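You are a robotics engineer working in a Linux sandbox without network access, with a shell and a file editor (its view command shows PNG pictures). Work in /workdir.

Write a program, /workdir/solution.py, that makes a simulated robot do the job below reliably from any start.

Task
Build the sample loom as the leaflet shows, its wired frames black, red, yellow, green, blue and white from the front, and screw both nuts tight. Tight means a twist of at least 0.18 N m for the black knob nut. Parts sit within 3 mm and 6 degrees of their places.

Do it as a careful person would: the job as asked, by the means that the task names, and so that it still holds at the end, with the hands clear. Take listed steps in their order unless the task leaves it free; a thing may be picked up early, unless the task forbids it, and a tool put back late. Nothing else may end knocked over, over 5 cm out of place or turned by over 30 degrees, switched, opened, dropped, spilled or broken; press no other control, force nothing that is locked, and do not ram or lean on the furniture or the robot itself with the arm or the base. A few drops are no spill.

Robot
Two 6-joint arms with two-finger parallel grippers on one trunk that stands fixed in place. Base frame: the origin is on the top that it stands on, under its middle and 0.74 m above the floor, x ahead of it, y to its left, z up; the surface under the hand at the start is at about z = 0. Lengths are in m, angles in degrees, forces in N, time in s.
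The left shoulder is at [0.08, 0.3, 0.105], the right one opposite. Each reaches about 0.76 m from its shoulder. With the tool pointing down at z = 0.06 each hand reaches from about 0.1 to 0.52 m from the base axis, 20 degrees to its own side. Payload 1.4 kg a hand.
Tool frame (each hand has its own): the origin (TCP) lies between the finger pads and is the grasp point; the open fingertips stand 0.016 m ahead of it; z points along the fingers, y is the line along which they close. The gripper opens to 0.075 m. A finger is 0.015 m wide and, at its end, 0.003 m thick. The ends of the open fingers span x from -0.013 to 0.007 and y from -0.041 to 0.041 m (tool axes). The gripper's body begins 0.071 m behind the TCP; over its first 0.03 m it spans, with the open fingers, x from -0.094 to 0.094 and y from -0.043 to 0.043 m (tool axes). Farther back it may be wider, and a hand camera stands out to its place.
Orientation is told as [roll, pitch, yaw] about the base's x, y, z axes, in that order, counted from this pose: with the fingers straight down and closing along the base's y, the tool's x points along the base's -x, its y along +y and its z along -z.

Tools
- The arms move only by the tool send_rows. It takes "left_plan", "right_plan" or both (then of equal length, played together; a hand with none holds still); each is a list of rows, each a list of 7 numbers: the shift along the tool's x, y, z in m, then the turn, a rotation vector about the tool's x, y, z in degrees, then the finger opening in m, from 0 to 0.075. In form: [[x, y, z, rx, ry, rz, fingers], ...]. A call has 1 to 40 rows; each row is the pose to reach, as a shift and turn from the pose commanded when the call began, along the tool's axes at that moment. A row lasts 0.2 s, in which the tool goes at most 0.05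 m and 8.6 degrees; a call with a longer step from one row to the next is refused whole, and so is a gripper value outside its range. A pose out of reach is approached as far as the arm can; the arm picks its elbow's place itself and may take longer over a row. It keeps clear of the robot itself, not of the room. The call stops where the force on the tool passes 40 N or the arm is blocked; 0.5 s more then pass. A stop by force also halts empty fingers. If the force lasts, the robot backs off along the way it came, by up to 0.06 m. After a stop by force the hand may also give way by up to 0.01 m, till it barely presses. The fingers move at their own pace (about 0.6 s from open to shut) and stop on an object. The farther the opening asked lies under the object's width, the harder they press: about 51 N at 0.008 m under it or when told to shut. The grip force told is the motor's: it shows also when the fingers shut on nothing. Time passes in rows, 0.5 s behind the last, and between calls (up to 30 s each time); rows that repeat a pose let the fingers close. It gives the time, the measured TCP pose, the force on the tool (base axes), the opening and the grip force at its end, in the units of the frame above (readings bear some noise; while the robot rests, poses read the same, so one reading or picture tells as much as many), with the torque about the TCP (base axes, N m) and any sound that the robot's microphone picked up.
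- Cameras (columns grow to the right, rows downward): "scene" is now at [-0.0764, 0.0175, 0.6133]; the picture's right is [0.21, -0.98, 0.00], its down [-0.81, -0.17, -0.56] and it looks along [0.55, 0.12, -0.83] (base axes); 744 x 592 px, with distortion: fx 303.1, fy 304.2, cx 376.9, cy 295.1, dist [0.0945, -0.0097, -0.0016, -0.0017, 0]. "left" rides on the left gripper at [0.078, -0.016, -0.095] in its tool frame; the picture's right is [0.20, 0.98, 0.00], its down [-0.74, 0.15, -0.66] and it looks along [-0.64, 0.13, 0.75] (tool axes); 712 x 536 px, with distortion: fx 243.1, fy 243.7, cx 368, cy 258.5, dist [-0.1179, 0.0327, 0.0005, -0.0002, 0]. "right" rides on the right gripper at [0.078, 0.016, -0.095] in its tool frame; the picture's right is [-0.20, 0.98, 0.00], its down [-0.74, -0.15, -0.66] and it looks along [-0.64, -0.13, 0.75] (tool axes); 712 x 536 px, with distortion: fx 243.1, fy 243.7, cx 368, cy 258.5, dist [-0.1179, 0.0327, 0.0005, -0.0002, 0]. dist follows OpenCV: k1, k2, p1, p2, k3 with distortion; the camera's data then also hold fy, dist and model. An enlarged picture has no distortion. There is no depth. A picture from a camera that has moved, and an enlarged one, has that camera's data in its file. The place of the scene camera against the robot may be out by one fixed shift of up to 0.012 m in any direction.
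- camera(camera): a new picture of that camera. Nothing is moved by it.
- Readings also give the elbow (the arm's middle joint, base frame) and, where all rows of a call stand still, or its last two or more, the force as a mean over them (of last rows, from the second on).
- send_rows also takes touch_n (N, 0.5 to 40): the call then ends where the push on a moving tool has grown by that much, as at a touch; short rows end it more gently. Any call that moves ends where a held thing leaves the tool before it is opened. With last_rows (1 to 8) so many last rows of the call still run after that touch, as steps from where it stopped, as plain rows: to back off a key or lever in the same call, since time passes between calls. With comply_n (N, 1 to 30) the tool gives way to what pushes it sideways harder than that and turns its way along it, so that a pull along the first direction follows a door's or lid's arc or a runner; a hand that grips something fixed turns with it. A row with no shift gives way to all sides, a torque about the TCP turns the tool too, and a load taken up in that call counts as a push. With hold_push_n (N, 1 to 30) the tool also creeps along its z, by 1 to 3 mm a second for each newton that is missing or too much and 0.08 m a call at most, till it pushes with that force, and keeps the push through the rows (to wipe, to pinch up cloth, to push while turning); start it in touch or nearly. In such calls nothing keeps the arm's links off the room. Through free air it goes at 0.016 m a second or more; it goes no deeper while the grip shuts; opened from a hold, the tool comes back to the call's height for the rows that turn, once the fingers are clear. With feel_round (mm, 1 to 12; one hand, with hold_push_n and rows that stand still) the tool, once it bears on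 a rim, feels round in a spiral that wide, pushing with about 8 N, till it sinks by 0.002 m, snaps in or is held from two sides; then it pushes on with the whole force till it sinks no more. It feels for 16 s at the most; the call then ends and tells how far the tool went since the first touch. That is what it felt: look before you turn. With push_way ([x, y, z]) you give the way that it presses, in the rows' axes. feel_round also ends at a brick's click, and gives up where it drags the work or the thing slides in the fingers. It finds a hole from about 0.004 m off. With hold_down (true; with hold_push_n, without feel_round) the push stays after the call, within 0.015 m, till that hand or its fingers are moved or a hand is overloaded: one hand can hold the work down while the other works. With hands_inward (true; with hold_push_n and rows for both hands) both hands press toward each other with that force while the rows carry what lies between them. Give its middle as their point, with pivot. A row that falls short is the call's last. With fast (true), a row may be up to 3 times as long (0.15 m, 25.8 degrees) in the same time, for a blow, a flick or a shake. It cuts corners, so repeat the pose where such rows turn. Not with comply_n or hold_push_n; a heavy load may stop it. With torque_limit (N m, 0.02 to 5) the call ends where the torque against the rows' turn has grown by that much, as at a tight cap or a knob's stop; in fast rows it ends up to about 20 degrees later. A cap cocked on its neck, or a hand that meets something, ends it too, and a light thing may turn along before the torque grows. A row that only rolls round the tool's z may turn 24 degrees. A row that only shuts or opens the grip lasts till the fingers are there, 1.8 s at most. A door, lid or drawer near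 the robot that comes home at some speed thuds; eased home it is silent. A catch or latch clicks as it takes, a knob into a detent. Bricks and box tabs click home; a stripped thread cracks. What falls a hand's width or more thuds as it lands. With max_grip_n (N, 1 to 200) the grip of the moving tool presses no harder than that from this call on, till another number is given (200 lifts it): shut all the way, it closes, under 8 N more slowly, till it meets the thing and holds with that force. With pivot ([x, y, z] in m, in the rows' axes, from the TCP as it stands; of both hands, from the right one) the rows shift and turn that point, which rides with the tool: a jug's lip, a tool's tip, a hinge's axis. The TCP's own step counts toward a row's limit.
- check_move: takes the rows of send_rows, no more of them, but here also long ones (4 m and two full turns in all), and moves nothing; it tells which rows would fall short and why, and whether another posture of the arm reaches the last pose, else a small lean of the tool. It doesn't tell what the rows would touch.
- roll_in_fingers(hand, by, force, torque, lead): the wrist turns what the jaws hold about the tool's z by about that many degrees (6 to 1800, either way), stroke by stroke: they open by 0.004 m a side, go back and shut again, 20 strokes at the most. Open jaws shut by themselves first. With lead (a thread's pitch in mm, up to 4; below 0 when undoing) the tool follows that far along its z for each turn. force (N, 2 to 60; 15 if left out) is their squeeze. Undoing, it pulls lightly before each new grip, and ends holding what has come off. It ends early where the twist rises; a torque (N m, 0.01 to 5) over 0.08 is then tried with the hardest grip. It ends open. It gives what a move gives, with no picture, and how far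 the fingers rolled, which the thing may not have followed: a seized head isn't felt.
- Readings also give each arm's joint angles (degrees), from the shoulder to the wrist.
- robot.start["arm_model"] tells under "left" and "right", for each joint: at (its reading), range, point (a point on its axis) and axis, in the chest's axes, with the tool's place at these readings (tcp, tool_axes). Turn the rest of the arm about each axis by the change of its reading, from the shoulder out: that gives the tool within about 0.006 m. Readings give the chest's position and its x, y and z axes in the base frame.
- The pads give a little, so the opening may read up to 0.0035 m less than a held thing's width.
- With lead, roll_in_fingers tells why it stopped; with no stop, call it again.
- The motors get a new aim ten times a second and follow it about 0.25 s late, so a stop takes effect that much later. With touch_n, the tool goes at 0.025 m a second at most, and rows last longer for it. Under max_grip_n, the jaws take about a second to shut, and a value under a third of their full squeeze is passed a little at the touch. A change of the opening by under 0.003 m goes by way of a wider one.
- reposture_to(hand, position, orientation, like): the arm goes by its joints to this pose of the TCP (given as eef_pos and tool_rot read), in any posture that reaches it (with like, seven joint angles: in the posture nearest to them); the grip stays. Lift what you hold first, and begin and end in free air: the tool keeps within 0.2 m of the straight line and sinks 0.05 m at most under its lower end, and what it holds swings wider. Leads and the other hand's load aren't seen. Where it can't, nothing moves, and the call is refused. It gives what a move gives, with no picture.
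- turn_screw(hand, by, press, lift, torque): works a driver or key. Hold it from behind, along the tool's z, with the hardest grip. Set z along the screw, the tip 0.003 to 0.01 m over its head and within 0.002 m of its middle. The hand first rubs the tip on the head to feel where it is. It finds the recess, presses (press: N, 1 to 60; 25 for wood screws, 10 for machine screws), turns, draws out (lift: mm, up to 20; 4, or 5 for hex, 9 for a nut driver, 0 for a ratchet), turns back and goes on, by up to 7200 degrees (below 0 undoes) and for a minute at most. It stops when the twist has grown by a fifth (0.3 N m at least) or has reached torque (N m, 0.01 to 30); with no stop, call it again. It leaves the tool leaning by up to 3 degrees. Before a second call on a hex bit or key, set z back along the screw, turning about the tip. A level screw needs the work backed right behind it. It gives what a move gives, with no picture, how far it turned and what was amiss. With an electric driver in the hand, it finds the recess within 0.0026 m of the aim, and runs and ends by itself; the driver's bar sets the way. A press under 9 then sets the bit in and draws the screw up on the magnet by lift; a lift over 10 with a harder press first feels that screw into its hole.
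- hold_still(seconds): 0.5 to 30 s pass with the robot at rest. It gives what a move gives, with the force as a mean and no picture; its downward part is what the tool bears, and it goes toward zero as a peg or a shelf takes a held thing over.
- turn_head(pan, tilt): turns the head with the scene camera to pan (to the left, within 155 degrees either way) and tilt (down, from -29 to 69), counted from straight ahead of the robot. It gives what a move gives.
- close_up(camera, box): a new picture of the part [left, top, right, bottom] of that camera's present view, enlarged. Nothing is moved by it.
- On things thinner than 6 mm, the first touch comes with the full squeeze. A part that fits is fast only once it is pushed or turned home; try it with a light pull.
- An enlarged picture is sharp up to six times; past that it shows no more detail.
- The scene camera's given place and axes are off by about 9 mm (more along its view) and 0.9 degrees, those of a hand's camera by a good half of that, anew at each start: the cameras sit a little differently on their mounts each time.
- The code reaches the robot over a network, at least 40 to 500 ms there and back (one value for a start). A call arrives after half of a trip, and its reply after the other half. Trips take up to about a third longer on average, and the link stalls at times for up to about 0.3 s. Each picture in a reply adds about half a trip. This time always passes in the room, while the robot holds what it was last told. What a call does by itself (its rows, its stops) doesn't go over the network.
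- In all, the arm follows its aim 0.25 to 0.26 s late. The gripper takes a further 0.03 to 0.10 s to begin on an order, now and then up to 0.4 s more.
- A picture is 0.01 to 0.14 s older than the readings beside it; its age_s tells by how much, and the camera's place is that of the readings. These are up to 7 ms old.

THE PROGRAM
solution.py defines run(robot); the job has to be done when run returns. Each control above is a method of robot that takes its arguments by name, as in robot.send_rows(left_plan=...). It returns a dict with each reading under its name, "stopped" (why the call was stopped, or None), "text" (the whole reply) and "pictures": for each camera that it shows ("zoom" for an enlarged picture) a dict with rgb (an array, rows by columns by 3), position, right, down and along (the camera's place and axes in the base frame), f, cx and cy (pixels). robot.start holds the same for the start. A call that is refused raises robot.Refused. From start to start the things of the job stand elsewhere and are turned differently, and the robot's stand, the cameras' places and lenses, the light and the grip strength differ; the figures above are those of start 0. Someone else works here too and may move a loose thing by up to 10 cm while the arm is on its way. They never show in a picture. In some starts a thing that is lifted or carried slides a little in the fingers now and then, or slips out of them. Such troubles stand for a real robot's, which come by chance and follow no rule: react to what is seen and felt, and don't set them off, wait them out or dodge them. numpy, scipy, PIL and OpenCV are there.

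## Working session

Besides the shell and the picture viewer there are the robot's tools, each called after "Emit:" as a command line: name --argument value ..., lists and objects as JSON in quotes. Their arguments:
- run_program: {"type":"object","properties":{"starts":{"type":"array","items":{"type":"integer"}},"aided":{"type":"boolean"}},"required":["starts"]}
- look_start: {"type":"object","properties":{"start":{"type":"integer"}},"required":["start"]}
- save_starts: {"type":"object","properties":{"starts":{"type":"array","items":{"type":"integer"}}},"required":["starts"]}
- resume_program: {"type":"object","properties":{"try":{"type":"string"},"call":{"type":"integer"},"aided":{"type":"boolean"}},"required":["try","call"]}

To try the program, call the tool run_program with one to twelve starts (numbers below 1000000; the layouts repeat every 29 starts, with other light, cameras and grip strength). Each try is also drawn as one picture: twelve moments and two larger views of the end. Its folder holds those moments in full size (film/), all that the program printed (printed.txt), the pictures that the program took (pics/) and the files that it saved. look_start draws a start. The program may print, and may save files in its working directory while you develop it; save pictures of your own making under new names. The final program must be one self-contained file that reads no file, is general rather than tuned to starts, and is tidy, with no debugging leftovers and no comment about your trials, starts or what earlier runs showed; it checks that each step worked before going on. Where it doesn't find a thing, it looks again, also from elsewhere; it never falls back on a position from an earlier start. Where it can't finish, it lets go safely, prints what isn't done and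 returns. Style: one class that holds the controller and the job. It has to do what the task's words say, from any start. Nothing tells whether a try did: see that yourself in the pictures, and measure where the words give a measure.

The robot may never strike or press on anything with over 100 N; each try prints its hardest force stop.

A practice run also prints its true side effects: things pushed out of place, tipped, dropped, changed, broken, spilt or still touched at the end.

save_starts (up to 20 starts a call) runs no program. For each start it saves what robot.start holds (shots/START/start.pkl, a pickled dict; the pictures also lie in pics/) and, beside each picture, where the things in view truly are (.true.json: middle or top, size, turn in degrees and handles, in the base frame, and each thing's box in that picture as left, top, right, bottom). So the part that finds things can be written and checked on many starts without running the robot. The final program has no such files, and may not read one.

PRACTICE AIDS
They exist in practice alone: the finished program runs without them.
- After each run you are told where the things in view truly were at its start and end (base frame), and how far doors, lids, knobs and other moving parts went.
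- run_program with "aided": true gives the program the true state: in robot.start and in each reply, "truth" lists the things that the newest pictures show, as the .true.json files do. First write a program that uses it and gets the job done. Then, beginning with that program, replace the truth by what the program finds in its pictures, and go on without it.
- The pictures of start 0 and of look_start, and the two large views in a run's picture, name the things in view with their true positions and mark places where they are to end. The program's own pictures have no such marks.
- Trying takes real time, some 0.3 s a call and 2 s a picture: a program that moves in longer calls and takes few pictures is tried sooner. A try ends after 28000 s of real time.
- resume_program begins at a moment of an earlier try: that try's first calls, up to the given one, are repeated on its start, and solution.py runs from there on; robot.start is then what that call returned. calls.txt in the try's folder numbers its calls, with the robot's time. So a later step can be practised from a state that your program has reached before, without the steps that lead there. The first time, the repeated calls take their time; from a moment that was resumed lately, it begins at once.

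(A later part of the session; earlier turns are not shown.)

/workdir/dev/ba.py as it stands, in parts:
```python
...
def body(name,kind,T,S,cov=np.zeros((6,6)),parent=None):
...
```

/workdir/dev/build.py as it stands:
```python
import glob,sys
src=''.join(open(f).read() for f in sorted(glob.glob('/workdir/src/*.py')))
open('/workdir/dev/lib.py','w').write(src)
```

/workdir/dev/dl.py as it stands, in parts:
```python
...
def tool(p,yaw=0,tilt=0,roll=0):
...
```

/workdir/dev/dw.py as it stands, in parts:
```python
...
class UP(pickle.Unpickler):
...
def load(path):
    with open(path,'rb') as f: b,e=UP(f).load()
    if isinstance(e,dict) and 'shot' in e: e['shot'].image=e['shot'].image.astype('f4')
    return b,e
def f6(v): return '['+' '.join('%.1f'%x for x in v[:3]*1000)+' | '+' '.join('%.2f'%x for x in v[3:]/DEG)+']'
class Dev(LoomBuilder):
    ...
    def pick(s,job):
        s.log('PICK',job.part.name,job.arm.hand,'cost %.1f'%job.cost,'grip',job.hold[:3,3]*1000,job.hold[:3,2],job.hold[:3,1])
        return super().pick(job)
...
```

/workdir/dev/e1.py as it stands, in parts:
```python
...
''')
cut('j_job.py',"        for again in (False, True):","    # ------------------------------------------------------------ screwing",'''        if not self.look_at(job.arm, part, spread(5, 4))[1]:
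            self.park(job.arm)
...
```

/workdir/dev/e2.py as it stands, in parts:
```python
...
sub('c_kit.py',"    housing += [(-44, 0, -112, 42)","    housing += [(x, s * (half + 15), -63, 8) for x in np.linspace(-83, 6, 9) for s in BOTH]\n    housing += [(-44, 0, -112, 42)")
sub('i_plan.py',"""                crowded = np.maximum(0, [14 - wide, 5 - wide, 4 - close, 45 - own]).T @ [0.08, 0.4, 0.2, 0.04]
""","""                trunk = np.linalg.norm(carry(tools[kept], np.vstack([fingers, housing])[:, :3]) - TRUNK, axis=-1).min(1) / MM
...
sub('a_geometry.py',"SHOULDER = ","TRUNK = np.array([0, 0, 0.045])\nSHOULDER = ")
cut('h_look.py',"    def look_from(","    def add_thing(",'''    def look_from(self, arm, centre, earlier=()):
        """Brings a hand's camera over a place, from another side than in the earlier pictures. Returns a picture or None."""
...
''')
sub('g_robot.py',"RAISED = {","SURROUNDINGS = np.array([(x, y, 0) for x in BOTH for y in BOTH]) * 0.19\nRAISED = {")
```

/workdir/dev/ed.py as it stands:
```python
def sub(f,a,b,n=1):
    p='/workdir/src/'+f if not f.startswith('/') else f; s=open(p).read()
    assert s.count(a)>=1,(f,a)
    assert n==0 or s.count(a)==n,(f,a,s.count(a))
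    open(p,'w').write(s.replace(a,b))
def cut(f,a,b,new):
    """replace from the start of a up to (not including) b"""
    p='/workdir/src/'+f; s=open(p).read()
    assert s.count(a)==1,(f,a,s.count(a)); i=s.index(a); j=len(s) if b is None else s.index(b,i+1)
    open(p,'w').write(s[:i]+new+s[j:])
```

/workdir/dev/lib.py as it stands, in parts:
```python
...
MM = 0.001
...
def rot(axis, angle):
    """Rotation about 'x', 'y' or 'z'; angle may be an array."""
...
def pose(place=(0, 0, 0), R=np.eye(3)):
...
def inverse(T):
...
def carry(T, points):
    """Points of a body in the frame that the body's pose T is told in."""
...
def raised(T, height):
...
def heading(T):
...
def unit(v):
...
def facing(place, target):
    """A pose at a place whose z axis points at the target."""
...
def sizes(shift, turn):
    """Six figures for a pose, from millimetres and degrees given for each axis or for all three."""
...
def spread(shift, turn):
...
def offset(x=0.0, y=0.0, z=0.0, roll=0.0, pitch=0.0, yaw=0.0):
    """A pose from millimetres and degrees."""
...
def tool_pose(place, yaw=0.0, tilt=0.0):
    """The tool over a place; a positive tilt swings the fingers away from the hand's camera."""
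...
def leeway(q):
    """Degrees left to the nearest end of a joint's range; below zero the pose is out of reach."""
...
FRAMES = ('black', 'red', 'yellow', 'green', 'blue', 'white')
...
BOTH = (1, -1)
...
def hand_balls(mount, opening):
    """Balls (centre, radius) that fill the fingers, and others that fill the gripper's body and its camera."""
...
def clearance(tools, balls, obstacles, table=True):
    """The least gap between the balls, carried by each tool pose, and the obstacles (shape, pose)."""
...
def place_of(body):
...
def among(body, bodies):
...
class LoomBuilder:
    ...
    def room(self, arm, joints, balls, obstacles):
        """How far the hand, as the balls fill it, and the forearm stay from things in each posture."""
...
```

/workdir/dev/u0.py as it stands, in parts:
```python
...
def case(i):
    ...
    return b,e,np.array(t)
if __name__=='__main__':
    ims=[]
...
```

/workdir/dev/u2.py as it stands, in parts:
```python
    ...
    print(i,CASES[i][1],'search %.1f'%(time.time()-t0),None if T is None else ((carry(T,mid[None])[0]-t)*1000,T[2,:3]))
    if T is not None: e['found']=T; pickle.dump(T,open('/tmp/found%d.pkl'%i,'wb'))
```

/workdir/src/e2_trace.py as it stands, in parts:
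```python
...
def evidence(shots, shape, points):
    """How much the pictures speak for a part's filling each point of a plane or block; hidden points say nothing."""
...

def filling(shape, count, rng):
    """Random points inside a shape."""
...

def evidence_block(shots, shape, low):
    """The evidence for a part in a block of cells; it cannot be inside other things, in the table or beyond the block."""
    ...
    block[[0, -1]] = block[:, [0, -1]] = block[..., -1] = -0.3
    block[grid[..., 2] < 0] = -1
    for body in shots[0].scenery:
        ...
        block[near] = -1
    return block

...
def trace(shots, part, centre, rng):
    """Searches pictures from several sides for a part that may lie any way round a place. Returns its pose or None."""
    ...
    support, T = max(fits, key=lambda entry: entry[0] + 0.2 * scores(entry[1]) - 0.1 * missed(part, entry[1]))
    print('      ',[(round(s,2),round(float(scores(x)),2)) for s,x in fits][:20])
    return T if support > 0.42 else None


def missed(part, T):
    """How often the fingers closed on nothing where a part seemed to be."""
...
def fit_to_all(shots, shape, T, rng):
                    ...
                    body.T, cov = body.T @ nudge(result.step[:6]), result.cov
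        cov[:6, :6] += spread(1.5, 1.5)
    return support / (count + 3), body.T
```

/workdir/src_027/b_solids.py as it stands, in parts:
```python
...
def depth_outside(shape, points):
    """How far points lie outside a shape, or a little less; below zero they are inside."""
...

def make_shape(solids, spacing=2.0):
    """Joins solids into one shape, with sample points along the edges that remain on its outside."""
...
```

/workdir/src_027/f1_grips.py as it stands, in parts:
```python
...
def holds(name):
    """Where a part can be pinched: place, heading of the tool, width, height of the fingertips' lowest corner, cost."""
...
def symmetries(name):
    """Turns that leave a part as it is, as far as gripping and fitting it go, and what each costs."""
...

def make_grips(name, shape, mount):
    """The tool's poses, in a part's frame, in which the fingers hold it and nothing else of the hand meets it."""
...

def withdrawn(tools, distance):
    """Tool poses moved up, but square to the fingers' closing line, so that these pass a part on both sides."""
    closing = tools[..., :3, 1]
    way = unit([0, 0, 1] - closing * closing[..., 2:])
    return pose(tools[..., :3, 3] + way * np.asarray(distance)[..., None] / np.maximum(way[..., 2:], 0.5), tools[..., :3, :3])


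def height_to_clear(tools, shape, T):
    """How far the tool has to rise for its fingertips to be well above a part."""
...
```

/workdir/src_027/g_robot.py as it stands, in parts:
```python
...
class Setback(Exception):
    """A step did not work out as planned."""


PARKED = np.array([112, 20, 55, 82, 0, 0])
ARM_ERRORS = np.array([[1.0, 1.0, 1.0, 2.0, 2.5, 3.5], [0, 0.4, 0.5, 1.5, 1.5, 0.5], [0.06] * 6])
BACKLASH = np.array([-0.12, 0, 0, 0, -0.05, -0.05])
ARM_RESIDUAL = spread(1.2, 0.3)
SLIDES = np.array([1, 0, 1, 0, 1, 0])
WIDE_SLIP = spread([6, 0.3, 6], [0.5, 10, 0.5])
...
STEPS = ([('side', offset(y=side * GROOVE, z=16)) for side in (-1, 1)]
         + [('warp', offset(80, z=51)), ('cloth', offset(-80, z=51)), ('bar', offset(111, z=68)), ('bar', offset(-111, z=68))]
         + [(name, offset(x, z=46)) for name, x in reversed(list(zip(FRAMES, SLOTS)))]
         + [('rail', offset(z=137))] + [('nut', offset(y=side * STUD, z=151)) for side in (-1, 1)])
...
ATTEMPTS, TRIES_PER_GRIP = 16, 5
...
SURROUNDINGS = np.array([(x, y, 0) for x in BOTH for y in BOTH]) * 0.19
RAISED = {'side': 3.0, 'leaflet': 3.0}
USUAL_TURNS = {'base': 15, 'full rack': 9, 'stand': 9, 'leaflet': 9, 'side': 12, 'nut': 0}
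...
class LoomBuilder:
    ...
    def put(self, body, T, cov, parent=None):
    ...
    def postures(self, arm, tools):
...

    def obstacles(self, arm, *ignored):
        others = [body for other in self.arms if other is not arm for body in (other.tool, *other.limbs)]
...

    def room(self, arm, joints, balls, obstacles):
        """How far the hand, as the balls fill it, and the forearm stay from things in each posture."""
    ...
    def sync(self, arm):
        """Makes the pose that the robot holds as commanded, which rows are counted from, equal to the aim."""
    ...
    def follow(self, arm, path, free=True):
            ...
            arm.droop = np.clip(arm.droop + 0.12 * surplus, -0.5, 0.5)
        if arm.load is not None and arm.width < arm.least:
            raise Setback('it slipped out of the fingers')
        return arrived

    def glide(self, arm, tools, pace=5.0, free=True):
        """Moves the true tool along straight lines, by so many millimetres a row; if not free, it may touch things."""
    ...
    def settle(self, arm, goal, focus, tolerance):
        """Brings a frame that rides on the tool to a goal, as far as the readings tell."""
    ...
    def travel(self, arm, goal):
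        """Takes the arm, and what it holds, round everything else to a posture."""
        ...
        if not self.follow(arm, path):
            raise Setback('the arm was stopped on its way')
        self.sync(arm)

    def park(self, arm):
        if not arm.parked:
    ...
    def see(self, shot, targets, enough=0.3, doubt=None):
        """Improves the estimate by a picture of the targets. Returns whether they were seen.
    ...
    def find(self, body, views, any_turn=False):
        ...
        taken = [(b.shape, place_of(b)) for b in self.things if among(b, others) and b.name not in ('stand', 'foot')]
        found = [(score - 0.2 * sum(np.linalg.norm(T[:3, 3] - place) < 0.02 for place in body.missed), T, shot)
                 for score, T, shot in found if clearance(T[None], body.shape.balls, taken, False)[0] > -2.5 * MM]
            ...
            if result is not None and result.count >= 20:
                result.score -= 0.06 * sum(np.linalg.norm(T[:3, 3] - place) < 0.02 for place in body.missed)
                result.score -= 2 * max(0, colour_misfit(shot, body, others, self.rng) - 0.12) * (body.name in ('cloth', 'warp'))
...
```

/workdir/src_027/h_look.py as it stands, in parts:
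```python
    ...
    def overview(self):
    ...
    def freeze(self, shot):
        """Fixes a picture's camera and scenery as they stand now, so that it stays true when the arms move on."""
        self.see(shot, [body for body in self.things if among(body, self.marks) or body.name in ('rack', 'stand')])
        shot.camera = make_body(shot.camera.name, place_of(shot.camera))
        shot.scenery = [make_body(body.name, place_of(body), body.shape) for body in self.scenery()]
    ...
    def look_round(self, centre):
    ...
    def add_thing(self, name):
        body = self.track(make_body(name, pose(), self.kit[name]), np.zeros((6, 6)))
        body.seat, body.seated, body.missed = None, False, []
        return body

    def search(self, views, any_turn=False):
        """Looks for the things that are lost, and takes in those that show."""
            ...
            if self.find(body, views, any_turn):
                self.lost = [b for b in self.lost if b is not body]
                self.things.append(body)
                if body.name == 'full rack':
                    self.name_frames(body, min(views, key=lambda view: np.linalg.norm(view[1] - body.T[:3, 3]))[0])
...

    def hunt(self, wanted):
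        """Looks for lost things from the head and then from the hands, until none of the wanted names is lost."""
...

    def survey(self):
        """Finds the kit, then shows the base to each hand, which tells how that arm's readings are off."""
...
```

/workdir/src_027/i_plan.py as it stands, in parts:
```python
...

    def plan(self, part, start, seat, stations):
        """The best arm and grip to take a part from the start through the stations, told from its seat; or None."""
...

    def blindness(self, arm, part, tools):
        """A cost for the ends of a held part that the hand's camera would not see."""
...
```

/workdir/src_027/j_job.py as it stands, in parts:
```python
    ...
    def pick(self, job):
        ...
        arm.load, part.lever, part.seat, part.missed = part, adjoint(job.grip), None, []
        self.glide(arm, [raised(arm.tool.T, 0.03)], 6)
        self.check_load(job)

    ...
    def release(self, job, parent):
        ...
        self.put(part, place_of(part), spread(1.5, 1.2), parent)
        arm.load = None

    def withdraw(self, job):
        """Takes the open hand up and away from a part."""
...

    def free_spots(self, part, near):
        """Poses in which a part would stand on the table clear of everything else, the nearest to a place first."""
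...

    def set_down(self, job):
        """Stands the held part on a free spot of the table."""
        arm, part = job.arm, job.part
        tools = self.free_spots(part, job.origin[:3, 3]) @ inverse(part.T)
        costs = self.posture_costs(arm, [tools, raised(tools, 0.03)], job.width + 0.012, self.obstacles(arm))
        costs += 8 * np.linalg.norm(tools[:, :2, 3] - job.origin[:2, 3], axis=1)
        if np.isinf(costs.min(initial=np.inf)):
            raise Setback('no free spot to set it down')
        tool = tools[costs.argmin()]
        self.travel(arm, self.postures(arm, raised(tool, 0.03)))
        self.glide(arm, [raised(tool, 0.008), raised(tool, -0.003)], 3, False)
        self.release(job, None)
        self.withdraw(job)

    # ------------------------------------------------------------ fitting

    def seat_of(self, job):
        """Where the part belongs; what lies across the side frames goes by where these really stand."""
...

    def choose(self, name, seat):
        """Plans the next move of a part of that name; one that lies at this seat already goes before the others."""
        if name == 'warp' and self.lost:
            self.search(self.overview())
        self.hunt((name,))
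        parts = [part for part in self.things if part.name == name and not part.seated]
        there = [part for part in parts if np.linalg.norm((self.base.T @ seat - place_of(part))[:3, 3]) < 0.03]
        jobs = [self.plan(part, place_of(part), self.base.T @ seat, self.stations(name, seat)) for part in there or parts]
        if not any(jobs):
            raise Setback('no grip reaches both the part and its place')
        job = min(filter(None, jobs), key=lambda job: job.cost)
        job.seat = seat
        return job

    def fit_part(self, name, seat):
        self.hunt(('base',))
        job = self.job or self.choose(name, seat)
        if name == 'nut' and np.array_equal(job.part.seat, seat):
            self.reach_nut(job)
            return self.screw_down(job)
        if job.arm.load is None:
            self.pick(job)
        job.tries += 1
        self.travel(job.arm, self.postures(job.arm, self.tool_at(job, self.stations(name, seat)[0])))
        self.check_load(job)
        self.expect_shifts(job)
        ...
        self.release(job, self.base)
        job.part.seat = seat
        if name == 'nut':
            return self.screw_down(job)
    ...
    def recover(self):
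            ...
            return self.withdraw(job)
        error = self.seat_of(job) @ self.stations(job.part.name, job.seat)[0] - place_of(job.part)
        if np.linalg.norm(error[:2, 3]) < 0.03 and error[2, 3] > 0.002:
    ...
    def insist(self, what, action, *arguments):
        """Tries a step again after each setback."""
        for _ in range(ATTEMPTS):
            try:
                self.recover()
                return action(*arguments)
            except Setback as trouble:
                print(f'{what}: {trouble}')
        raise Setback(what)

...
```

View /workdir/dev/a.png

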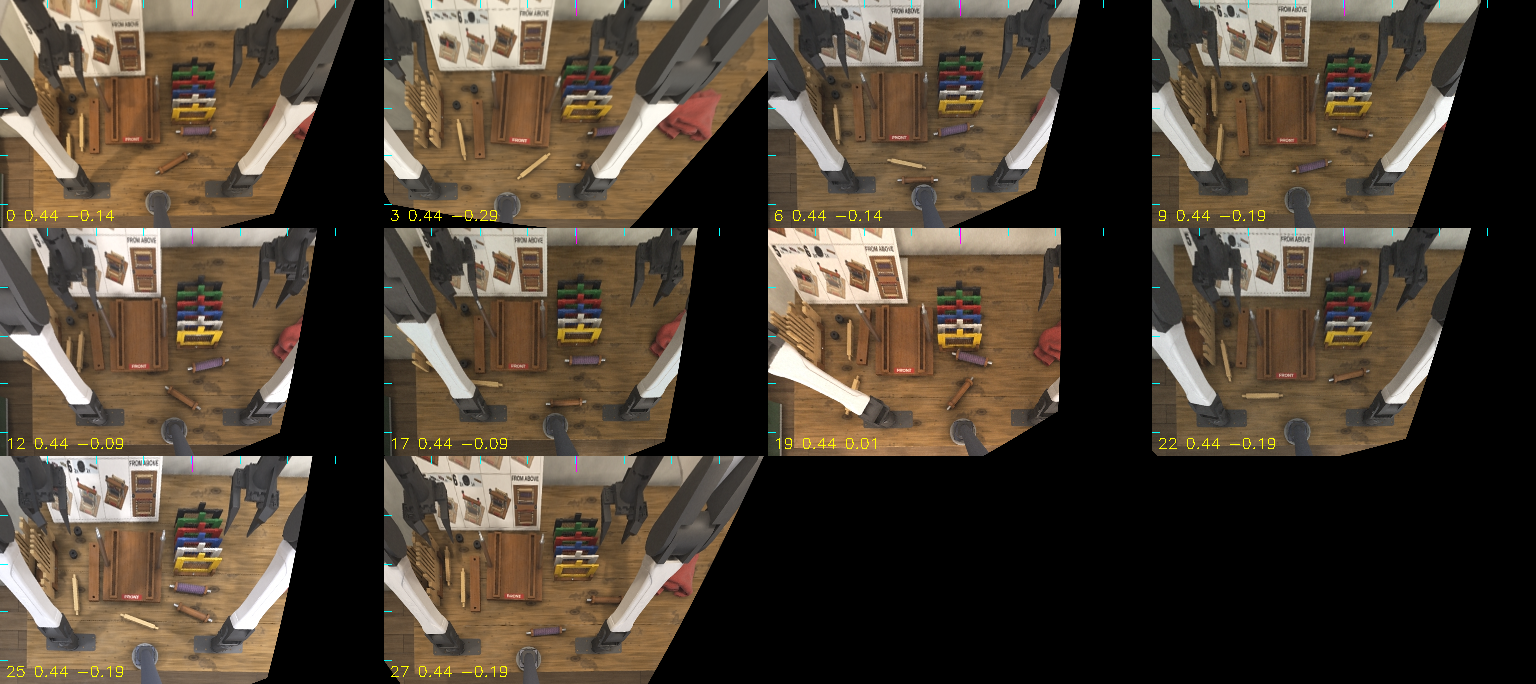

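```bash
cd /workdir/dev; cat > /tmp/e.py <<'E'
import sys; sys.path.insert(0,'/workdir/dev')
from ed import *
# ---- solids
sub('b_solids.py',"def make_shape(",'''def depth_inside(points, bodies):
    """How deep points lie in any of the bodies (shape, pose)."""
    depth = np.zeros(points.shape[:-1])
    for shape, T in bodies:
        local = carry(inverse(T), points)
        near = ((local > shape.low) & (local < shape.high)).all(-1)
        depth[near] = np.maximum(depth[near], -depth_outside(shape, local[near]))
    return depth


def filling(shape, count, rng):
    """Random points inside a shape."""
    points = rng.uniform(shape.low, shape.high, (8 * count, 3))
    return points[depth_outside(shape, points) < 0][:count]


def make_shape(''')
f='e2_trace.py'
cut(f,"def filling","def evidence_block","")
cut(f,"    block[grid[..., 2] < 0] = -1","    return block","    block[(grid[..., 2] < 0) | (depth_inside(grid, [(body.shape, body.T) for body in shots[0].scenery]) > 1.5 * MM)] = -1\n")
cut(f,"    print('      '","    return T if","")
sub(f,"""        cov[:6, :6] += spread(1.5, 1.5)
""","""        if support < 0.3 * count:
            break
        cov[:6, :6] += spread(1.5, 1.5)
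""")
sub(f,"def missed(part, T):",'''def colour_clue(shots, shape, span):
    """The place on the table, within a span of y, where the pictures show most of a part's colour; or None."""
    grid = np.stack(np.meshgrid(np.arange(0.05, 0.65, 0.005), np.arange(*span, 0.005), 0.02), -1)[:, :, 0]
    patches = cv2.GaussianBlur(np.max([evidence([shot], shape, grid) for shot in shots], axis=0).clip(0.25) - 0.25, (0, 0), 3)
    return grid.reshape(-1, 3)[patches.argmax()] if patches.max() > 0.1 else None


def missed(part, T):''')
sub('g_robot.py',"score - 0.2 * sum(np.linalg.norm(T[:3, 3] - place) < 0.02 for place in body.missed)","score - 0.2 * missed(body, T)")
sub('g_robot.py',"0.06 * sum(np.linalg.norm(T[:3, 3] - place) < 0.02 for place in body.missed)","0.06 * missed(body, T)")
# ---- grips
f='f1_grips.py'
cut(f,"def make_grips","def withdrawn",'''def upright(name, T):
    """The same pose of a part, told with its z axis as near to upward as its symmetry allows."""
    rolls = range(0, 360, {'bar': 90, 'rail': 180, 'cloth': 45, 'warp': 45}.get(name, 360))
    return max((T @ offset(pitch=roll) for roll in rolls), key=lambda turned: turned[2, 2])


def lying(name, shape, lean):
    """A part's poses on the table when it is rolled about its length by an angle, one for each of its symmetries."""
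    poses = pose(R=rot('x' if name == 'side' else 'y', lean)) @ symmetries(name)[0]
    poses[:, 2, 3] = -carry(poses, shape.corners)[..., 2].min(1)
    return poses


def make_grip(shape, mount, tools, width, costs):
    """Those of the tool's poses, in a part's frame, in which nothing of the hand but its pads meets the part."""
    fingers, housing = hand_balls(mount, (width + 2) * MM)
    clear = ((clearance(tools, fingers, [(shape, pose())], False) > 0)
             & (clearance(tools, housing, [(shape, pose())], False) > 4 * MM))
    return SimpleNamespace(tools=tools[clear], width=width * MM, costs=costs[clear])


def fitting_grips(name, shape, mount):
    """The grips, from above, by which a part can be fitted."""
    grips = []
    for place, yaw, width, lowest, cost in holds(name):
        tilts = np.arange(-35, 61, 5)
        tools = tool_pose(np.zeros(3), yaw, tilts)
        tips, pads = carry(tools, np.array([(-3.9, 0, 16), (6.1, 0, 16)]) * MM), carry(tools, np.array([(0, 0, 9)]) * MM)
        tools[:, :2, 3] = np.array(place[:2]) * MM - pads[:, 0, :2]
        tools[:, 2, 3] = lowest * MM - tips[..., 2].min(1)
        grips.append(make_grip(shape, mount, tools, width, cost + 0.015 * np.abs(tilts - 10) + 0.08 * np.maximum(0, tilts - 45)))
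    return [grip for grip in grips if len(grip.tools)]


def pinches(name):
    """Where a part that lies any way can be pinched: places, the ways along which the fingers close, and the width."""
    X, Y, Z = np.eye(3)
    if name == 'side':
        rim = [(16, 8), (48, 8), (80, 8), (112, 8), (117, 32), (96, 56), (50, 74), (32, 107), (16, 107)]
        return [([(s * x, 0, z) for x, z in rim for s in BOTH], [Y], 12),
                ([(s * 104.65, 0, z) for z in (57, 60) for s in BOTH], [X], 38.7)]
    if name in FRAMES:
        rim = [(12, 5), (38, 5), (73, 10), (73, 31), (73, 52), (36, 57), (3, 74)]
        return [([(0, s * y, z) for y, z in rim for s in BOTH], [X], 6), ([(0, 0, 72), (0, 0, 76)], [Y], 22),
                ([(0, y, 31) for y in (-59, -32, 32, 59)], [Z], 62)]
    if name == 'nut':
        return [([(0, 0, 2)], rot('z', np.arange(0, 180, 10))[..., 0], 29)]
    along = np.outer(np.linspace(-1, 1, 7), Y)
    if name == 'rail':
        return [(90 * along, [X], 40), (np.vstack([90 * along + s * 13 * X for s in BOTH]), [Z], 12)]
    if name == 'bar':
        return [(54 * along, [X, Z], 16)]
    return [(42 * along[::2], rot('y', np.arange(0, 180, 20))[..., 0], holds(name)[0][2])]


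def rescue_grips(name, shape, mount):
    """The grips, from all sides and at several depths, by which a part can be taken up to be set down better."""
    grips = []
    for places, ways, width in pinches(name):
        squares = np.array([facing(np.zeros(3), s * way) for way in ways for s in BOTH])
        turns = squares[:, None] @ pose(R=rot('z', np.arange(0, 360, 8))) @ offset(roll=90)
        reaches = np.array([6, 9, 12, 14.5] if name == 'nut' or width > 20 else [8, 12])
        pads = np.array([offset(-1, 0, -reach) for reach in reaches])
        tools = pose(np.array(places) * MM)[:, None, None] @ turns.reshape(-1, 1, 4, 4) @ pads
        lever = np.linalg.norm(places - (shape.low + shape.high) / 2 / MM, axis=1)
        costs = np.zeros(tools.shape[:3]) + 0.01 * lever[:, None, None] + 0.05 * reaches
        grips.append(make_grip(shape, mount, tools.reshape(-1, 4, 4), width, costs.ravel()))
    return grips


''')
open('/workdir/src/'+f,'a').write('''

def slides_off(tools, shape, T, balls):
    """Whether the open hand, as the balls fill it, can be taken up from a part without meeting it."""
    rises = height_to_clear(tools, shape, T)
    gaps = [clearance(withdrawn(tools, share * rises), balls, [(shape, T)], False) for share in (0.25, 0.6, 1)]
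    return (np.abs(tools[:, 2, 1]) < 0.87) & (np.min(gaps, axis=0) > 0)
''')
# ---- robot
f='g_robot.py'
sub(f,'''    """A step did not work out as planned."""
''','''    """A step did not work out as planned."""
    weight = 1


class Missing(Setback):
    """A search of the whole table was in vain."""
    weight = 5
''')
sub(f,'''        if arm.load is not None and arm.width < arm.least:
            raise Setback('it slipped out of the fingers')
        return arrived
''','''        self.check_grip(arm)
        return arrived

    def check_grip(self, arm):
        if arm.load is not None and arm.width < arm.least:
            raise Setback('it slipped out of the fingers')
''')
sub(f,'''            raise Setback('the arm was stopped on its way')
        self.sync(arm)
''','''            raise Setback('the arm was stopped on its way')
        self.sync(arm)
        self.check_grip(arm)
''')
sub(f,"RAISED = {",'''SLANTS = np.array([(rot('z', yaw) @ rot('y', slant))[:, 2] for slant in (0, 20, 40) for yaw in range(0, 360 if slant else 1, 45)])
LEANS = ((0, 0), (90, 3), (-90, 3), (180, 6))
RAISED = {''')
# ---- looking
f='h_look.py'
sub(f,'''        self.see(shot, [body for body in self.things if among(body, self.marks) or body.name in ('rack', 'stand')])
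''','''        landmarks = [body for body in self.things if among(body, self.marks) or body.name in ('rack', 'stand')]
        if landmarks:
            self.see(shot, landmarks)
''')
sub(f,"body.seat, body.seated, body.missed = None, False, []","body.seat, body.seated, body.fallen, body.missed = None, False, False, []")
sub(f,'''                self.lost = [b for b in self.lost if b is not body]
                self.things.append(body)
''','''                self.take_in(body)
''')
sub(f,'''    def search(self, views''','''    def take_in(self, body):
        self.lost = [other for other in self.lost if other is not body]
        self.things.append(body)

    def span(self, left, right):
        """The range of y that the kit takes up on the table, with a margin on each side."""
        places = [place_of(body)[1, 3] for body in self.things if body.name not in ('mast', 'foot')] or (-0.2, 0.4)
        return min(places) - right, max(places) + left

    def search(self, views''')
cut(f,"    def hunt(","    def survey",'''    def track_down(self, part, centre):
        """Looks from all sides for a part that may lie any way round a place."""
        centre = np.r_[centre[:2], 0.04]
        T = trace(self.look_round(centre), part, centre, self.rng)
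        if T is not None:
            self.put(part, upright(part.name, T), spread(2.5, 2.5))
            self.take_in(part)
            part.fallen = True

    def survey_views(self, first):
        """Pictures of the table, each with its centre and half size: from the head, then from the hands."""
        yield self.overview()
        hidden = [place_of(body)[:3, 3] + [0.06, 0.08, 0] for body in self.things if body.name in ('side', 'base', 'rack')]
        grid = [np.array([x, y, 0]) for y in np.linspace(*self.span(0, 0.2), 5)[::-1] for x in (0.22, 0.45)]
        for centre in first + hidden + grid:
            shot = self.look_from(self.arms[int(centre[1] < 0)], centre)
            if shot is not None:
                yield [(shot, centre * [1, 1, 0], np.array([0.15, 0.15]))]

    def hunt(self, wanted):
        """Looks for lost things until none of the wanted names is lost.

        A part that fell is sought where it fell. Others most likely stand on the table, but one that does not
        show there is sought where it was last, and wherever its colour shows.
        """
        def missing():
            return [body for body in self.lost if body.name in wanted]

        def visit(part, centre):
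            if among(part, self.lost) and all(np.linalg.norm((centre - place)[:2]) > 0.08 for place in visited):
                visited.append(centre)
                self.track_down(part, centre)

        visited = []
        for part in missing():
            if part.fallen:
                visit(part, part.T[:3, 3])
        if not missing():
            return
        for views in self.survey_views([body.T[:3, 3] for body in missing() if body.T[:3, 3].any()]):
            self.search(views)
            if missing():
                self.search(views, True)
            parts = [body for body in missing() if body.name in dict(STEPS)]
            shots = [self.freeze(shot) for shot, *_ in views] if parts else []
            for part in parts:
                for centre in (part.T[:3, 3], colour_clue(shots, part.shape, self.span(0.06, 0.3))):
                    if centre is not None and centre.any():
                        visit(part, centre)
            if not missing():
                return
        raise Missing('not found: ' + ', '.join(body.name for body in missing()))

''')
# ---- planning
f='i_plan.py'
cut(f,"    def plan(","    def blindness",'''    def way_out(self, part):
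        """The shift that lifts a part clear of everything; one that lies askew may have to go slantwise."""
        T, others = place_of(part), self.fixtures(part)
        ways = SLANTS if T[2, 2] < 0.99 else SLANTS[:1]
        shifts = ways[:, None] * np.arange(0.01, 0.18, 0.01)[:, None]
        snags = depth_inside(carry(T, filling(part.shape, 300, self.rng)) + shifts[:, :, None], others).mean(2).sum(1)
        shifts = shifts[np.argmin(snags / MM + 0.5 * (1 - ways[:, 2]))][2:]
        clear = clearance(pose(shifts) @ T, part.shape.balls, others, False) > 5 * MM
        return pose(shifts[clear.argmax() if clear.any() else -1])

    def taking_costs(self, arm, part, grips, width, lift):
        """What it costs to bring the open hand down to each grip of a part, and to lift it."""
        T = place_of(part)
        tools = T @ grips
        rises = height_to_clear(tools, part.shape, T)
        stations = [tools, withdrawn(tools, rises / 2), withdrawn(tools, rises), lift @ tools]
        costs = self.posture_costs(arm, stations, width + 0.009, self.fixtures(part))
        kept = np.flatnonzero(costs < np.inf)
        costs[kept[~slides_off(tools[kept], part.shape, T, np.vstack(hand_balls(arm.camera.T, width + 0.009)))]] = np.inf
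        return costs + 0.2 * arm.parked

    def plan(self, part, seat):
        """The best arm and grip to take a part from where it lies through the stations to its seat; or None."""
        turns, turn_costs = symmetries(part.name)
        lift, goal, best = self.way_out(part), self.base.T @ seat, None
        for arm in self.arms:
            for grip in fitting_grips(part.name, part.shape, arm.camera.T):
                held = (turns[:, None] @ grip.tools).reshape(-1, 4, 4)
                taking = self.taking_costs(arm, part, held, grip.width, lift).reshape(len(turns), -1) + turn_costs[:, None]
                if np.isinf(taking.min()):
                    continue
                ways = [goal @ station @ held for station in self.stations(part.name, seat)]
                ways.append(withdrawn(ways[-1], height_to_clear(ways[-1], part.shape, goal) - 0.01))
                giving = self.posture_costs(arm, ways, grip.width + 0.004, self.fixtures(part)) + self.blindness(arm, part, held)
                giving = giving.reshape(len(turns), -1) + turn_costs[:, None]
                costs = grip.costs + taking.min(0) + giving.min(0)
                k = costs.argmin()
                if costs[k] < (best.cost if best else np.inf):
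                    first, second = turns[taking[:, k].argmin()], turns[giving[:, k].argmin()]
                    best = SimpleNamespace(
                        arm=arm, part=part, seat=seat, lift=lift, cost=costs[k], width=grip.width, tries=0,
                        grip=first @ grip.tools[k], hold=second @ grip.tools[k], turn=first @ inverse(second))
        return best

    def free_spots(self, part, T):
        """Random shifts and turns that lay a part, from a pose at the origin, clear of things on the table or the base."""
        (right, left), balls = self.span(0.04, 0.21), part.shape.balls[::5]
        balls = np.c_[carry(T, balls[:, :3]), balls[:, 3]]
        x, y, yaw = self.rng.uniform((0.1, right, 0), (0.55, left, 360), (3000, 3)).T
        spots = pose(np.c_[x, y, 0 * x], rot('z', yaw))
        spots = spots[(np.abs(carry(spots, balls[:, :3])[..., 1] - (left + right) / 2) < (left - right) / 2).all(1)]
        spots = spots[clearance(spots, balls, self.fixtures(part), False) > 0.022]
        if part.name != 'side' or T[2, 2] < 0.9:
            return spots
        on_base = self.base.T @ [offset(y=y, z=16, yaw=yaw + turn) for y in range(-30, 31, 10) for yaw in (-8, 0, 8) for turn in (0, 180)]
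        return np.vstack([spots, on_base[clearance(on_base, balls, self.fixtures(part, self.base), False) > 0.04]])

    def parking(self, part, options):
        """The best of some options (arm, grips, width, costs) to leave a part on a free spot, upright if that can be."""
        best = None
        for lean, lean_cost in LEANS:
            if best and best.cost < lean_cost + 2:
                break
            poses = lying(part.name, part.shape, lean)
            spots = self.free_spots(part, poses[0])
            for arm, grips, width, costs in options:
                tools, balls = poses[:, None] @ grips, np.vstack(hand_balls(arm.camera.T, width + 0.009))
                usable = (np.abs(tools[..., 2, 1]) < 0.3) & (tools[..., 2, 2] < -0.25) & (costs < np.inf)
                for row, turned, T in zip(usable, tools, poses):
                    row[row] = slides_off(turned[row], part.shape, T, balls)
                if not usable.any() or not len(spots):
                    continue
                (turn, k), places = self.rng.choice(np.argwhere(usable), 4000).T, self.rng.choice(spots, 4000)
                tools = places @ tools[turn, k]
                totals = self.posture_costs(arm, [tools, withdrawn(tools, 0.04), withdrawn(tools, 0.07)], width + 0.012, self.fixtures(part))
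                totals += costs[k] + lean_cost + 4 * np.linalg.norm((places - self.base.T)[:, :2, 3], axis=1)
                i = totals.argmin()
                if totals[i] < (best.cost if best else np.inf):
                    best = SimpleNamespace(arm=arm, part=part, seat=None, cost=totals[i], width=width, grip=grips[k[i]],
                                           spot=places[i] @ poses[turn[i]])
        return best

    def plan_rescue(self, part):
        """The best arm and grip to take up a part that cannot be fitted as it lies, and to leave it lying better; or None."""
        lift = self.way_out(part)
        options = [(arm, grip.tools, grip.width, grip.costs + self.taking_costs(arm, part, grip.tools, grip.width, lift))
                   for arm in self.arms for grip in rescue_grips(part.name, part.shape, arm.camera.T)]
        job = self.parking(part, options)
        if job:
            job.lift = lift
        return job

''')
f='g_robot.py'
cut(f,"    def obstacles(","    def room",'''    def fixtures(self, *ignored):
        return [(body.shape, place_of(body)) for body in self.things if not among(body, ignored)]

    def obstacles(self, arm, *ignored):
        others = [body for other in self.arms if other is not arm for body in (other.tool, *other.limbs)]
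        return self.fixtures(arm.load, *ignored) + [(body.shape, place_of(body)) for body in others]

''')
# ---- job
f='j_job.py'
sub(f,"        self.glide(arm, [raised(arm.tool.T, 0.03)], 6)\n","        self.glide(arm, [job.lift @ arm.tool.T], 6)\n")
cut(f,"    def free_spots","    # ------------------------------------------------------------ fitting",'''    def set_down(self, job):
        """Leaves the held part on a free spot, upright if that can be."""
        arm, part = job.arm, job.part
        way = self.parking(part, [(arm, inverse(part.T)[None], job.width, np.zeros(1))])
        if way is None:
            raise Setback('no free spot to set it down')
        self.travel(arm, self.postures(arm, raised(way.spot, 0.035) @ inverse(part.T)))
        self.check_load(job)
        self.look_at(arm, part)
        self.settle(arm, raised(way.spot, 0.015), part.T, sizes(2, 0.8))
        self.glide(arm, [raised(way.spot, -0.004) @ inverse(part.T)], 3, False)
        self.release(job, None)
        self.put(part, upright(part.name, way.spot), spread(2.5, 2))
        part.fallen = True
        self.withdraw(job)

''')
cut(f,"    def choose(","    def fit_part",'''    def choose(self, name, seat):
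        """Plans the next move of a part of that name; one that lies at this seat or has fallen goes before the others.

        A part that cannot well be fitted as it lies is first taken up and set down better.
        """
        if name == 'warp' and self.lost:
            self.search(self.overview())
        for patience in (6, 8, 10, np.inf):
            self.hunt((name,))
            parts = [part for part in self.things if part.name == name and not part.seated]
            parts = ([part for part in parts if part.fallen]
                     or [part for part in parts if np.linalg.norm((self.base.T @ seat - place_of(part))[:3, 3]) < 0.03] or parts)
            job = min(filter(None, [self.plan(part, seat) for part in parts]), key=lambda job: job.cost, default=None)
            if job and (job.cost < patience or not job.part.fallen):
                return job
            rescue = self.plan_rescue(job.part if job else parts[0])
            if job and (rescue is None or rescue.cost > job.cost):
                return job
            if rescue is None:
                break
            self.pick(rescue)
            self.set_down(rescue)
        raise Setback('no grip reaches both the part and its place')

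''')
sub(f,'''            arm.load = None
            self.lose(job.part)
''','''            arm.load, job.part.fallen = None, True
            self.lose(job.part)
''')
sub(f,'''        error = self.seat_of(job) @ self.stations''','''        if job.seat is None:
            return self.set_down(job)
        error = self.seat_of(job) @ self.stations''')
sub(f,'''        for _ in range(ATTEMPTS):
            try:
                self.recover()
                return action(*arguments)
            except Setback as trouble:
                print(f'{what}: {trouble}')
''','''        patience = ATTEMPTS
        while patience > 0:
            try:
                self.recover()
                return action(*arguments)
            except Setback as trouble:
                print(f'{what}: {trouble}')
                patience -= trouble.weight
''')
sub(f,"        job.part.seat = seat\n","        job.part.seat, job.part.fallen = seat, False\n")
sub('/workdir/dev/dw.py',"'grip',job.hold[:3,3]*1000,job.hold[:3,2],job.hold[:3,1])","'RESCUE' if job.seat is None else '','grip',job.grip[:3,3]*1000,job.grip[:3,2],job.grip[:3,1],'w %.0f'%(job.width*1000),'lift',job.lift[:3,3]*1000)")
sub('/workdir/dev/dw.py',"    with open(path,'rb') as f: b,e=UP(f).load()\n","    with open(path,'rb') as f: b,e=UP(f).load()\n    for x in b.things+b.lost: x.fallen=getattr(x,'fallen',False)\n")
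E
python3 /tmp/e.py; cd ..; python3 dev/build.py; cd dev; cat > u6.py <<'E'
from u0 import *
np.set_printoptions(legacy='1.25')
def show(j): return None if j is None else '%s cost %.1f w %.0f at %s z %s y %s lift %s'%(j.arm.hand,j.cost,j.width*1000,(j.grip[:3,3]*1000).round(),j.grip[:3,2],j.grip[:3,1],(j.lift[:3,3]*1000).round())
def chain(b,part,seat,tag):
    for k in range(3):
        t0=time.time(); j=b.plan(part,seat); print(tag,'direct',show(j),'%.1fs'%(time.time()-t0))
        if j and j.cost<6: return
        t0=time.time(); r=b.plan_rescue(part); print(tag,'rescue',show(r),'%.1fs'%(time.time()-t0))
        if r is None: return
        print('     tool z',(place_of(part)@r.grip)[:3,2],'->',(r.spot@r.grip)[:3,2],'spot',(r.spot[:3,3]*1000).round(),'up',r.spot[2,:3],'yaw %.0f'%heading(r.spot))
        b.put(part,upright(part.name,r.spot),spread(1,1))
if __name__=='__main__':
  for i in map(int,sys.argv[1:]):
    b,e,t=case(i); part=e['part']; T=upright(part.name,pickle.load(open('/tmp/found%d.pkl'%i,'rb')))
    b.put(part,T,spread(2,2)); b.take_in(part)
    done=sum(x.seated for x in b.things if x.name==part.name)
    seat=[T for n,T in STEPS if n==part.name][done]
    chain(b,part,seat,'%d %s'%(i,part.name))
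E
export OMP_NUM_THREADS=1; python3 u6.py 0 1 2 3 4 5 6 > /tmp/o1 2>&1 & python3 u6.py 7 8 9 10 11 12 > /tmp/o2 2>&1; wait; cat /tmp/o1 /tmp/o2 | cut -c1-200
```

```text
0 side direct None 0.2s
0 side rescue left cost 3.7 w 39 at [-105.    8.   69.] z [ 0.   -0.76 -0.65] y [1. 0. 0.] lift [  0.   0. 140.] 0.7s
     tool z [ 0.38 -0.53 -0.76] -> [ 0.09 -0.75 -0.65] spot [379. 197.  16.] up [-0. -0.  1.] yaw 7
0 side direct left cost 0.9 w 12 at [ -3.   0. 108.] z [ 0.34  0.   -0.94] y [0. 1. 0.] lift [ 0.  0. 30.] 0.3s
1 side direct left cost 0.9 w 12 at [  4.  -0. 108.] z [-0.42  0.   -0.91] y [-0. -1.  0.] lift [ 0.  0. 30.] 0.2s
2 side direct None 0.2s
2 side rescue right cost 3.3 w 39 at [-105.   11.   66.] z [-0.   -0.84 -0.54] y [-1.  0.  0.] lift [  0.   0. 110.] 0.6s
     tool z [ 0.03  0.46 -0.89] -> [ 0.63  0.56 -0.54] spot [ 218. -264.    0.] up [0. 0. 1.] yaw 132
2 side direct left cost 1.7 w 12 at [  7.  -0. 106.] z [-0.77  0.   -0.64] y [-0. -1.  0.] lift [ 0.  0. 30.] 0.4s
3 cloth direct right cost 0.1 w 23 at [-0. -3.  9.] z [ 0.    0.34 -0.94] y [-1.  0.  0.] lift [ 0.  0. 30.] 4.2s
4 red direct None 0.2s
4 red rescue None 0.9s
5 bar direct left cost 4.6 w 16 at [ 0.  1. 11.] z [-0.   -0.09 -1.  ] y [ 1. -0.  0.] lift [ 0.  0. 30.] 0.3s
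6 blue direct None 0.1s
6 blue rescue left cost 2.3 w 6 at [ 0. 80. 62.] z [-0.   -0.55 -0.84] y [-1.  0.  0.] lift [ 0.  0. 50.] 1.2s
     tool z [ 0.57  0.15 -0.81] -> [ 0.53 -0.14 -0.84] spot [361. 585.   0.] up [0. 0. 1.] yaw 75
6 blue direct left cost 2.8 w 22 at [-3.  0. 82.] z [ 0.34  0.   -0.94] y [0. 1. 0.] lift [ 0.  0. 30.] 0.1s
7 rail direct left cost 0.5 w 40 at [-0. -6. 13.] z [ 0.    0.64 -0.77] y [-1.  0.  0.] lift [ 0.  0. 30.] 0.2s
8 nut direct right cost 6.4 w 29 at [ 2. -6. 12.] z [-0.24  0.66 -0.71] y [-0.94 -0.34  0.  ] lift [  0.   0. 150.] 0.1s
8 nut rescue None 0.7s
9 black direct right cost 1.8 w 6 at [ 0.  7. 79.] z [-0.   -0.77 -0.64] y [ 1. -0.  0.] lift [ 0.  0. 50.] 0.2s
10 cloth direct right cost 0.1 w 23 at [0. 3. 9.] z [-0.   -0.34 -0.94] y [ 1. -0.  0.] lift [ 0.  0. 30.] 4.0s
11 yellow direct right cost 1.6 w 22 at [-7.  0. 80.] z [ 0.77  0.   -0.64] y [0. 1. 0.] lift [ 0.  0. 40.] 0.2s
12 bar direct left cost 0.6 w 16 at [-0. -6. 11.] z [ 0.    0.71 -0.71] y [-1.  0.  0.] lift [ 0.  0. 30.] 0.4s
```

```bash
cd /workdir/dev; cat > /tmp/e.py <<'E'
import sys; sys.path.insert(0,'/workdir/dev')
from ed import *
cut('i_plan.py',"    def way_out(","    def taking_costs",'''    def way_out(self, part):
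        """The shift that lifts a part clear of everything; one that has fallen may have to go slantwise."""
        T, others = place_of(part), self.fixtures(part)
        ways, lengths = SLANTS if part.fallen else SLANTS[:1], np.arange(0.01, 0.18, 0.01)
        shifts = ways[:, None] * lengths[:, None]
        snags = depth_inside(carry(T, filling(part.shape, 300, self.rng)) + shifts[:, :, None], others).mean(2).cumsum(1)
        gaps = clearance(pose(shifts.reshape(-1, 3)) @ T, part.shape.balls, others, False).reshape(snags.shape)
        costs = snags / MM + 0.5 * (1 - ways[:, 2:]) + lengths + 9 * (gaps < 5 * MM) + 99 * (shifts[..., 2] < 0.025)
        return pose(shifts.reshape(-1, 3)[costs.argmin()])

''')
sub('/workdir/dev/u6.py',"b.take_in(part)","b.take_in(part); part.fallen=True")
E
python3 /tmp/e.py; cd ..; python3 dev/build.py; cd dev; python3 u6.py 0 2 4 8 | cut -c1-170; cat > u7.py <<'E'
from u6 import *
i=int(sys.argv[1]); b,e,t=case(i); part=e['part']; T=upright(part.name,pickle.load(open('/tmp/found%d.pkl'%i,'rb')))
b.put(part,T,spread(2,2)); b.take_in(part); part.fallen=True
print(inverse(b.base.T)@T); lift=b.way_out(part); print(lift[:3,3])
for arm in b.arms:
  for g in rescue_grips(part.name,part.shape,arm.camera.T):
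    tools=T@g.tools; q=b.postures(arm,tools); ok=leeway(q)>0
    F,H=hand_balls(arm.camera.T,g.width+0.009); ob=b.fixtures(part)
    f=clearance(tools,F,ob)>-0.0005; h=b.room(arm,q,H,ob)>0.001; s=slides_off(tools,part.shape,T,np.vstack([F,H]))
    c=b.taking_costs(arm,part,g.tools,g.width,lift)
    print(arm.hand,g.width,len(tools),'ik',ok.sum(),'+f',(ok&f).sum(),'+h',(ok&h).sum(),'f+h',(ok&f&h).sum(),'+s',(ok&f&h&s).sum(),'all',np.isfinite(c).sum(),c.min())
E
python3 u7.py 4
```

```text
0 side direct None 0.2s
0 side rescue left cost 2.8 w 39 at [-105.   10.   70.] z [ 0.   -0.76 -0.65] y [1. 0. 0.] lift [22. 22. 85.] 0.8s
     tool z [ 0.38 -0.53 -0.76] -> [ 0.09 -0.75 -0.65] spot [379. 197.  16.] up [-0. -0.  1.] yaw 7
0 side direct left cost 0.9 w 12 at [ -3.   0. 108.] z [ 0.34  0.   -0.94] y [0. 1. 0.] lift [ 0.  0. 30.] 0.5s
2 side direct None 0.3s
2 side rescue right cost 3.3 w 39 at [-105.   11.   66.] z [-0.   -0.84 -0.54] y [-1.  0.  0.] lift [-7.  7. 28.] 0.7s
     tool z [ 0.03  0.46 -0.89] -> [ 0.63  0.56 -0.54] spot [ 218. -264.    0.] up [0. 0. 1.] yaw 132
2 side direct left cost 1.7 w 12 at [  7.  -0. 106.] z [-0.77  0.   -0.64] y [-0. -1.  0.] lift [ 0.  0. 30.] 0.5s
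4 red direct None 0.2s
4 red rescue None 0.9s
8 nut direct right cost 5.3 w 29 at [ 2. -6. 12.] z [-0.24  0.66 -0.71] y [-0.94 -0.34  0.  ] lift [10.  0. 28.] 0.2s
[[ 0.43 -0.67 -0.61 -0.03]
 [-0.12  0.62 -0.77  0.04]
 [ 0.89  0.41  0.19  0.05]
 [ 0.    0.    0.    1.  ]]
[-0.01  0.01  0.05]
left 0.006 730 ik 190 +f 49 +h 128 f+h 45 +s 0 all 0 inf
left 0.022 406 ik 0 +f 0 +h 0 f+h 0 +s 0 all 0 inf
left 0.062 1007 ik 124 +f 9 +h 71 f+h 5 +s 5 all 5 1.1700987815856934
right 0.006 766 ik 155 +f 45 +h 68 f+h 37 +s 0 all 0 inf
right 0.022 406 ik 80 +f 0 +h 19 f+h 0 +s 0 all 0 inf
right 0.062 1042 ik 33 +f 9 +h 0 f+h 0 +s 0 all 0 inf
```

```bash
cd /workdir/dev; cat > /tmp/e.py <<'E'
import sys; sys.path.insert(0,'/workdir/dev')
from ed import *
f='f1_grips.py'
sub(f,'''    """Tool poses moved up, but square to the fingers' closing line, so that these pass a part on both sides."""
    closing = tools[..., :3, 1]
    way = unit([0, 0, 1] - closing * closing[..., 2:])
''','''    """Tool poses moved up, but square to the fingers' closing line, so that these pass a part on both sides.

    The steeper that line is, the more the tool goes back along the fingers instead.
    """
    closing, back = tools[..., :3, 1], -tools[..., :3, 2]
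    way = unit([0, 0, 1] - closing * closing[..., 2:] + back * 3 * np.maximum(0, np.abs(closing[..., 2:]) - 0.7))
''')
sub(f,"    return (np.abs(tools[:, 2, 1]) < 0.87) & (np.min(gaps, axis=0) > 0)","    return np.min(gaps, axis=0) > 0")
E
python3 /tmp/e.py; cd ..; python3 dev/build.py; cd dev; cat >> u7.py <<'E'
    for k in np.argsort(c+g.costs)[:5]:
        if np.isfinite(c[k]): print('    ',(g.tools[k,:3,3]*1000).round(),g.tools[k,:3,2],g.tools[k,:3,1],'%.1f'%c[k])
E
python3 u7.py 4 | tail -n +6; python3 u6.py 4
```

```text
left 0.006 730 ik 190 +f 49 +h 128 f+h 45 +s 45 all 14 0.0
     [-0. 15. 75.] [ 0.   -1.   -0.01] [1. 0. 0.] 0.0
     [-0. 81. 54.] [ 0.   -0.99 -0.15] [1. 0. 0.] 0.0
     [-0. 81. 53.] [ 0.   -1.   -0.01] [1. 0. 0.] 0.1
     [-0. 85. 55.] [ 0.   -0.99 -0.15] [1. 0. 0.] 0.0
     [-0. 85. 53.] [ 0.   -1.   -0.01] [1. 0. 0.] 0.1
left 0.022 406 ik 0 +f 0 +h 0 f+h 0 +s 0 all 0 inf
left 0.062 1007 ik 124 +f 9 +h 71 f+h 5 +s 5 all 5 1.1700987815856934
     [ 2. 73. 31.] [-0.04 -1.   -0.  ] [ 0.  0. -1.] 1.2
     [ 4. 73. 31.] [-0.18 -0.98 -0.  ] [ 0.  0. -1.] 1.2
     [ 6. 72. 31.] [-0.32 -0.95 -0.  ] [ 0.  0. -1.] 1.2
     [-0. 74. 31.] [ 0.09 -1.   -0.  ] [-0.  0. -1.] 1.7
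     [-2. 73. 31.] [ 0.23 -0.97 -0.  ] [-0.  0. -1.] 3.1
right 0.006 766 ik 155 +f 45 +h 68 f+h 37 +s 37 all 19 0.2
     [ 0.  2. 80.] [-0.   -0.55 -0.84] [-1.  0.  0.] 0.5
     [ 0.  7. 81.] [-0.   -0.42 -0.91] [-1.  0.  0.] 0.6
     [ 0. 76. 59.] [-0.   -0.29 -0.96] [-1.  0.  0.] 0.2
     [ 0.  4. 84.] [-0.   -0.55 -0.84] [-1.  0.  0.] 0.4
     [ 0.  8. 80.] [-0.   -0.55 -0.84] [-1.  0.  0.] 0.8
right 0.022 406 ik 80 +f 0 +h 19 f+h 0 +s 0 all 0 inf
right 0.062 1042 ik 33 +f 9 +h 0 f+h 0 +s 0 all 0 inf
4 red direct None 0.2s
4 red rescue right cost 2.5 w 6 at [ 0.  4. 84.] z [-0.   -0.55 -0.84] y [-1.  0.  0.] lift [-12.  12.  47.] 0.9s
     tool z [ 0.85  0.37 -0.38] -> [-0.31  0.45 -0.84] spot [131. -61.   0.] up [0. 0. 1.] yaw -145
4 red direct right cost 0.8 w 6 at [ 0.  6. 71.] z [-0.   -0.71 -0.71] y [ 1. -0.  0.] lift [ 0.  0. 30.] 0.2s
```

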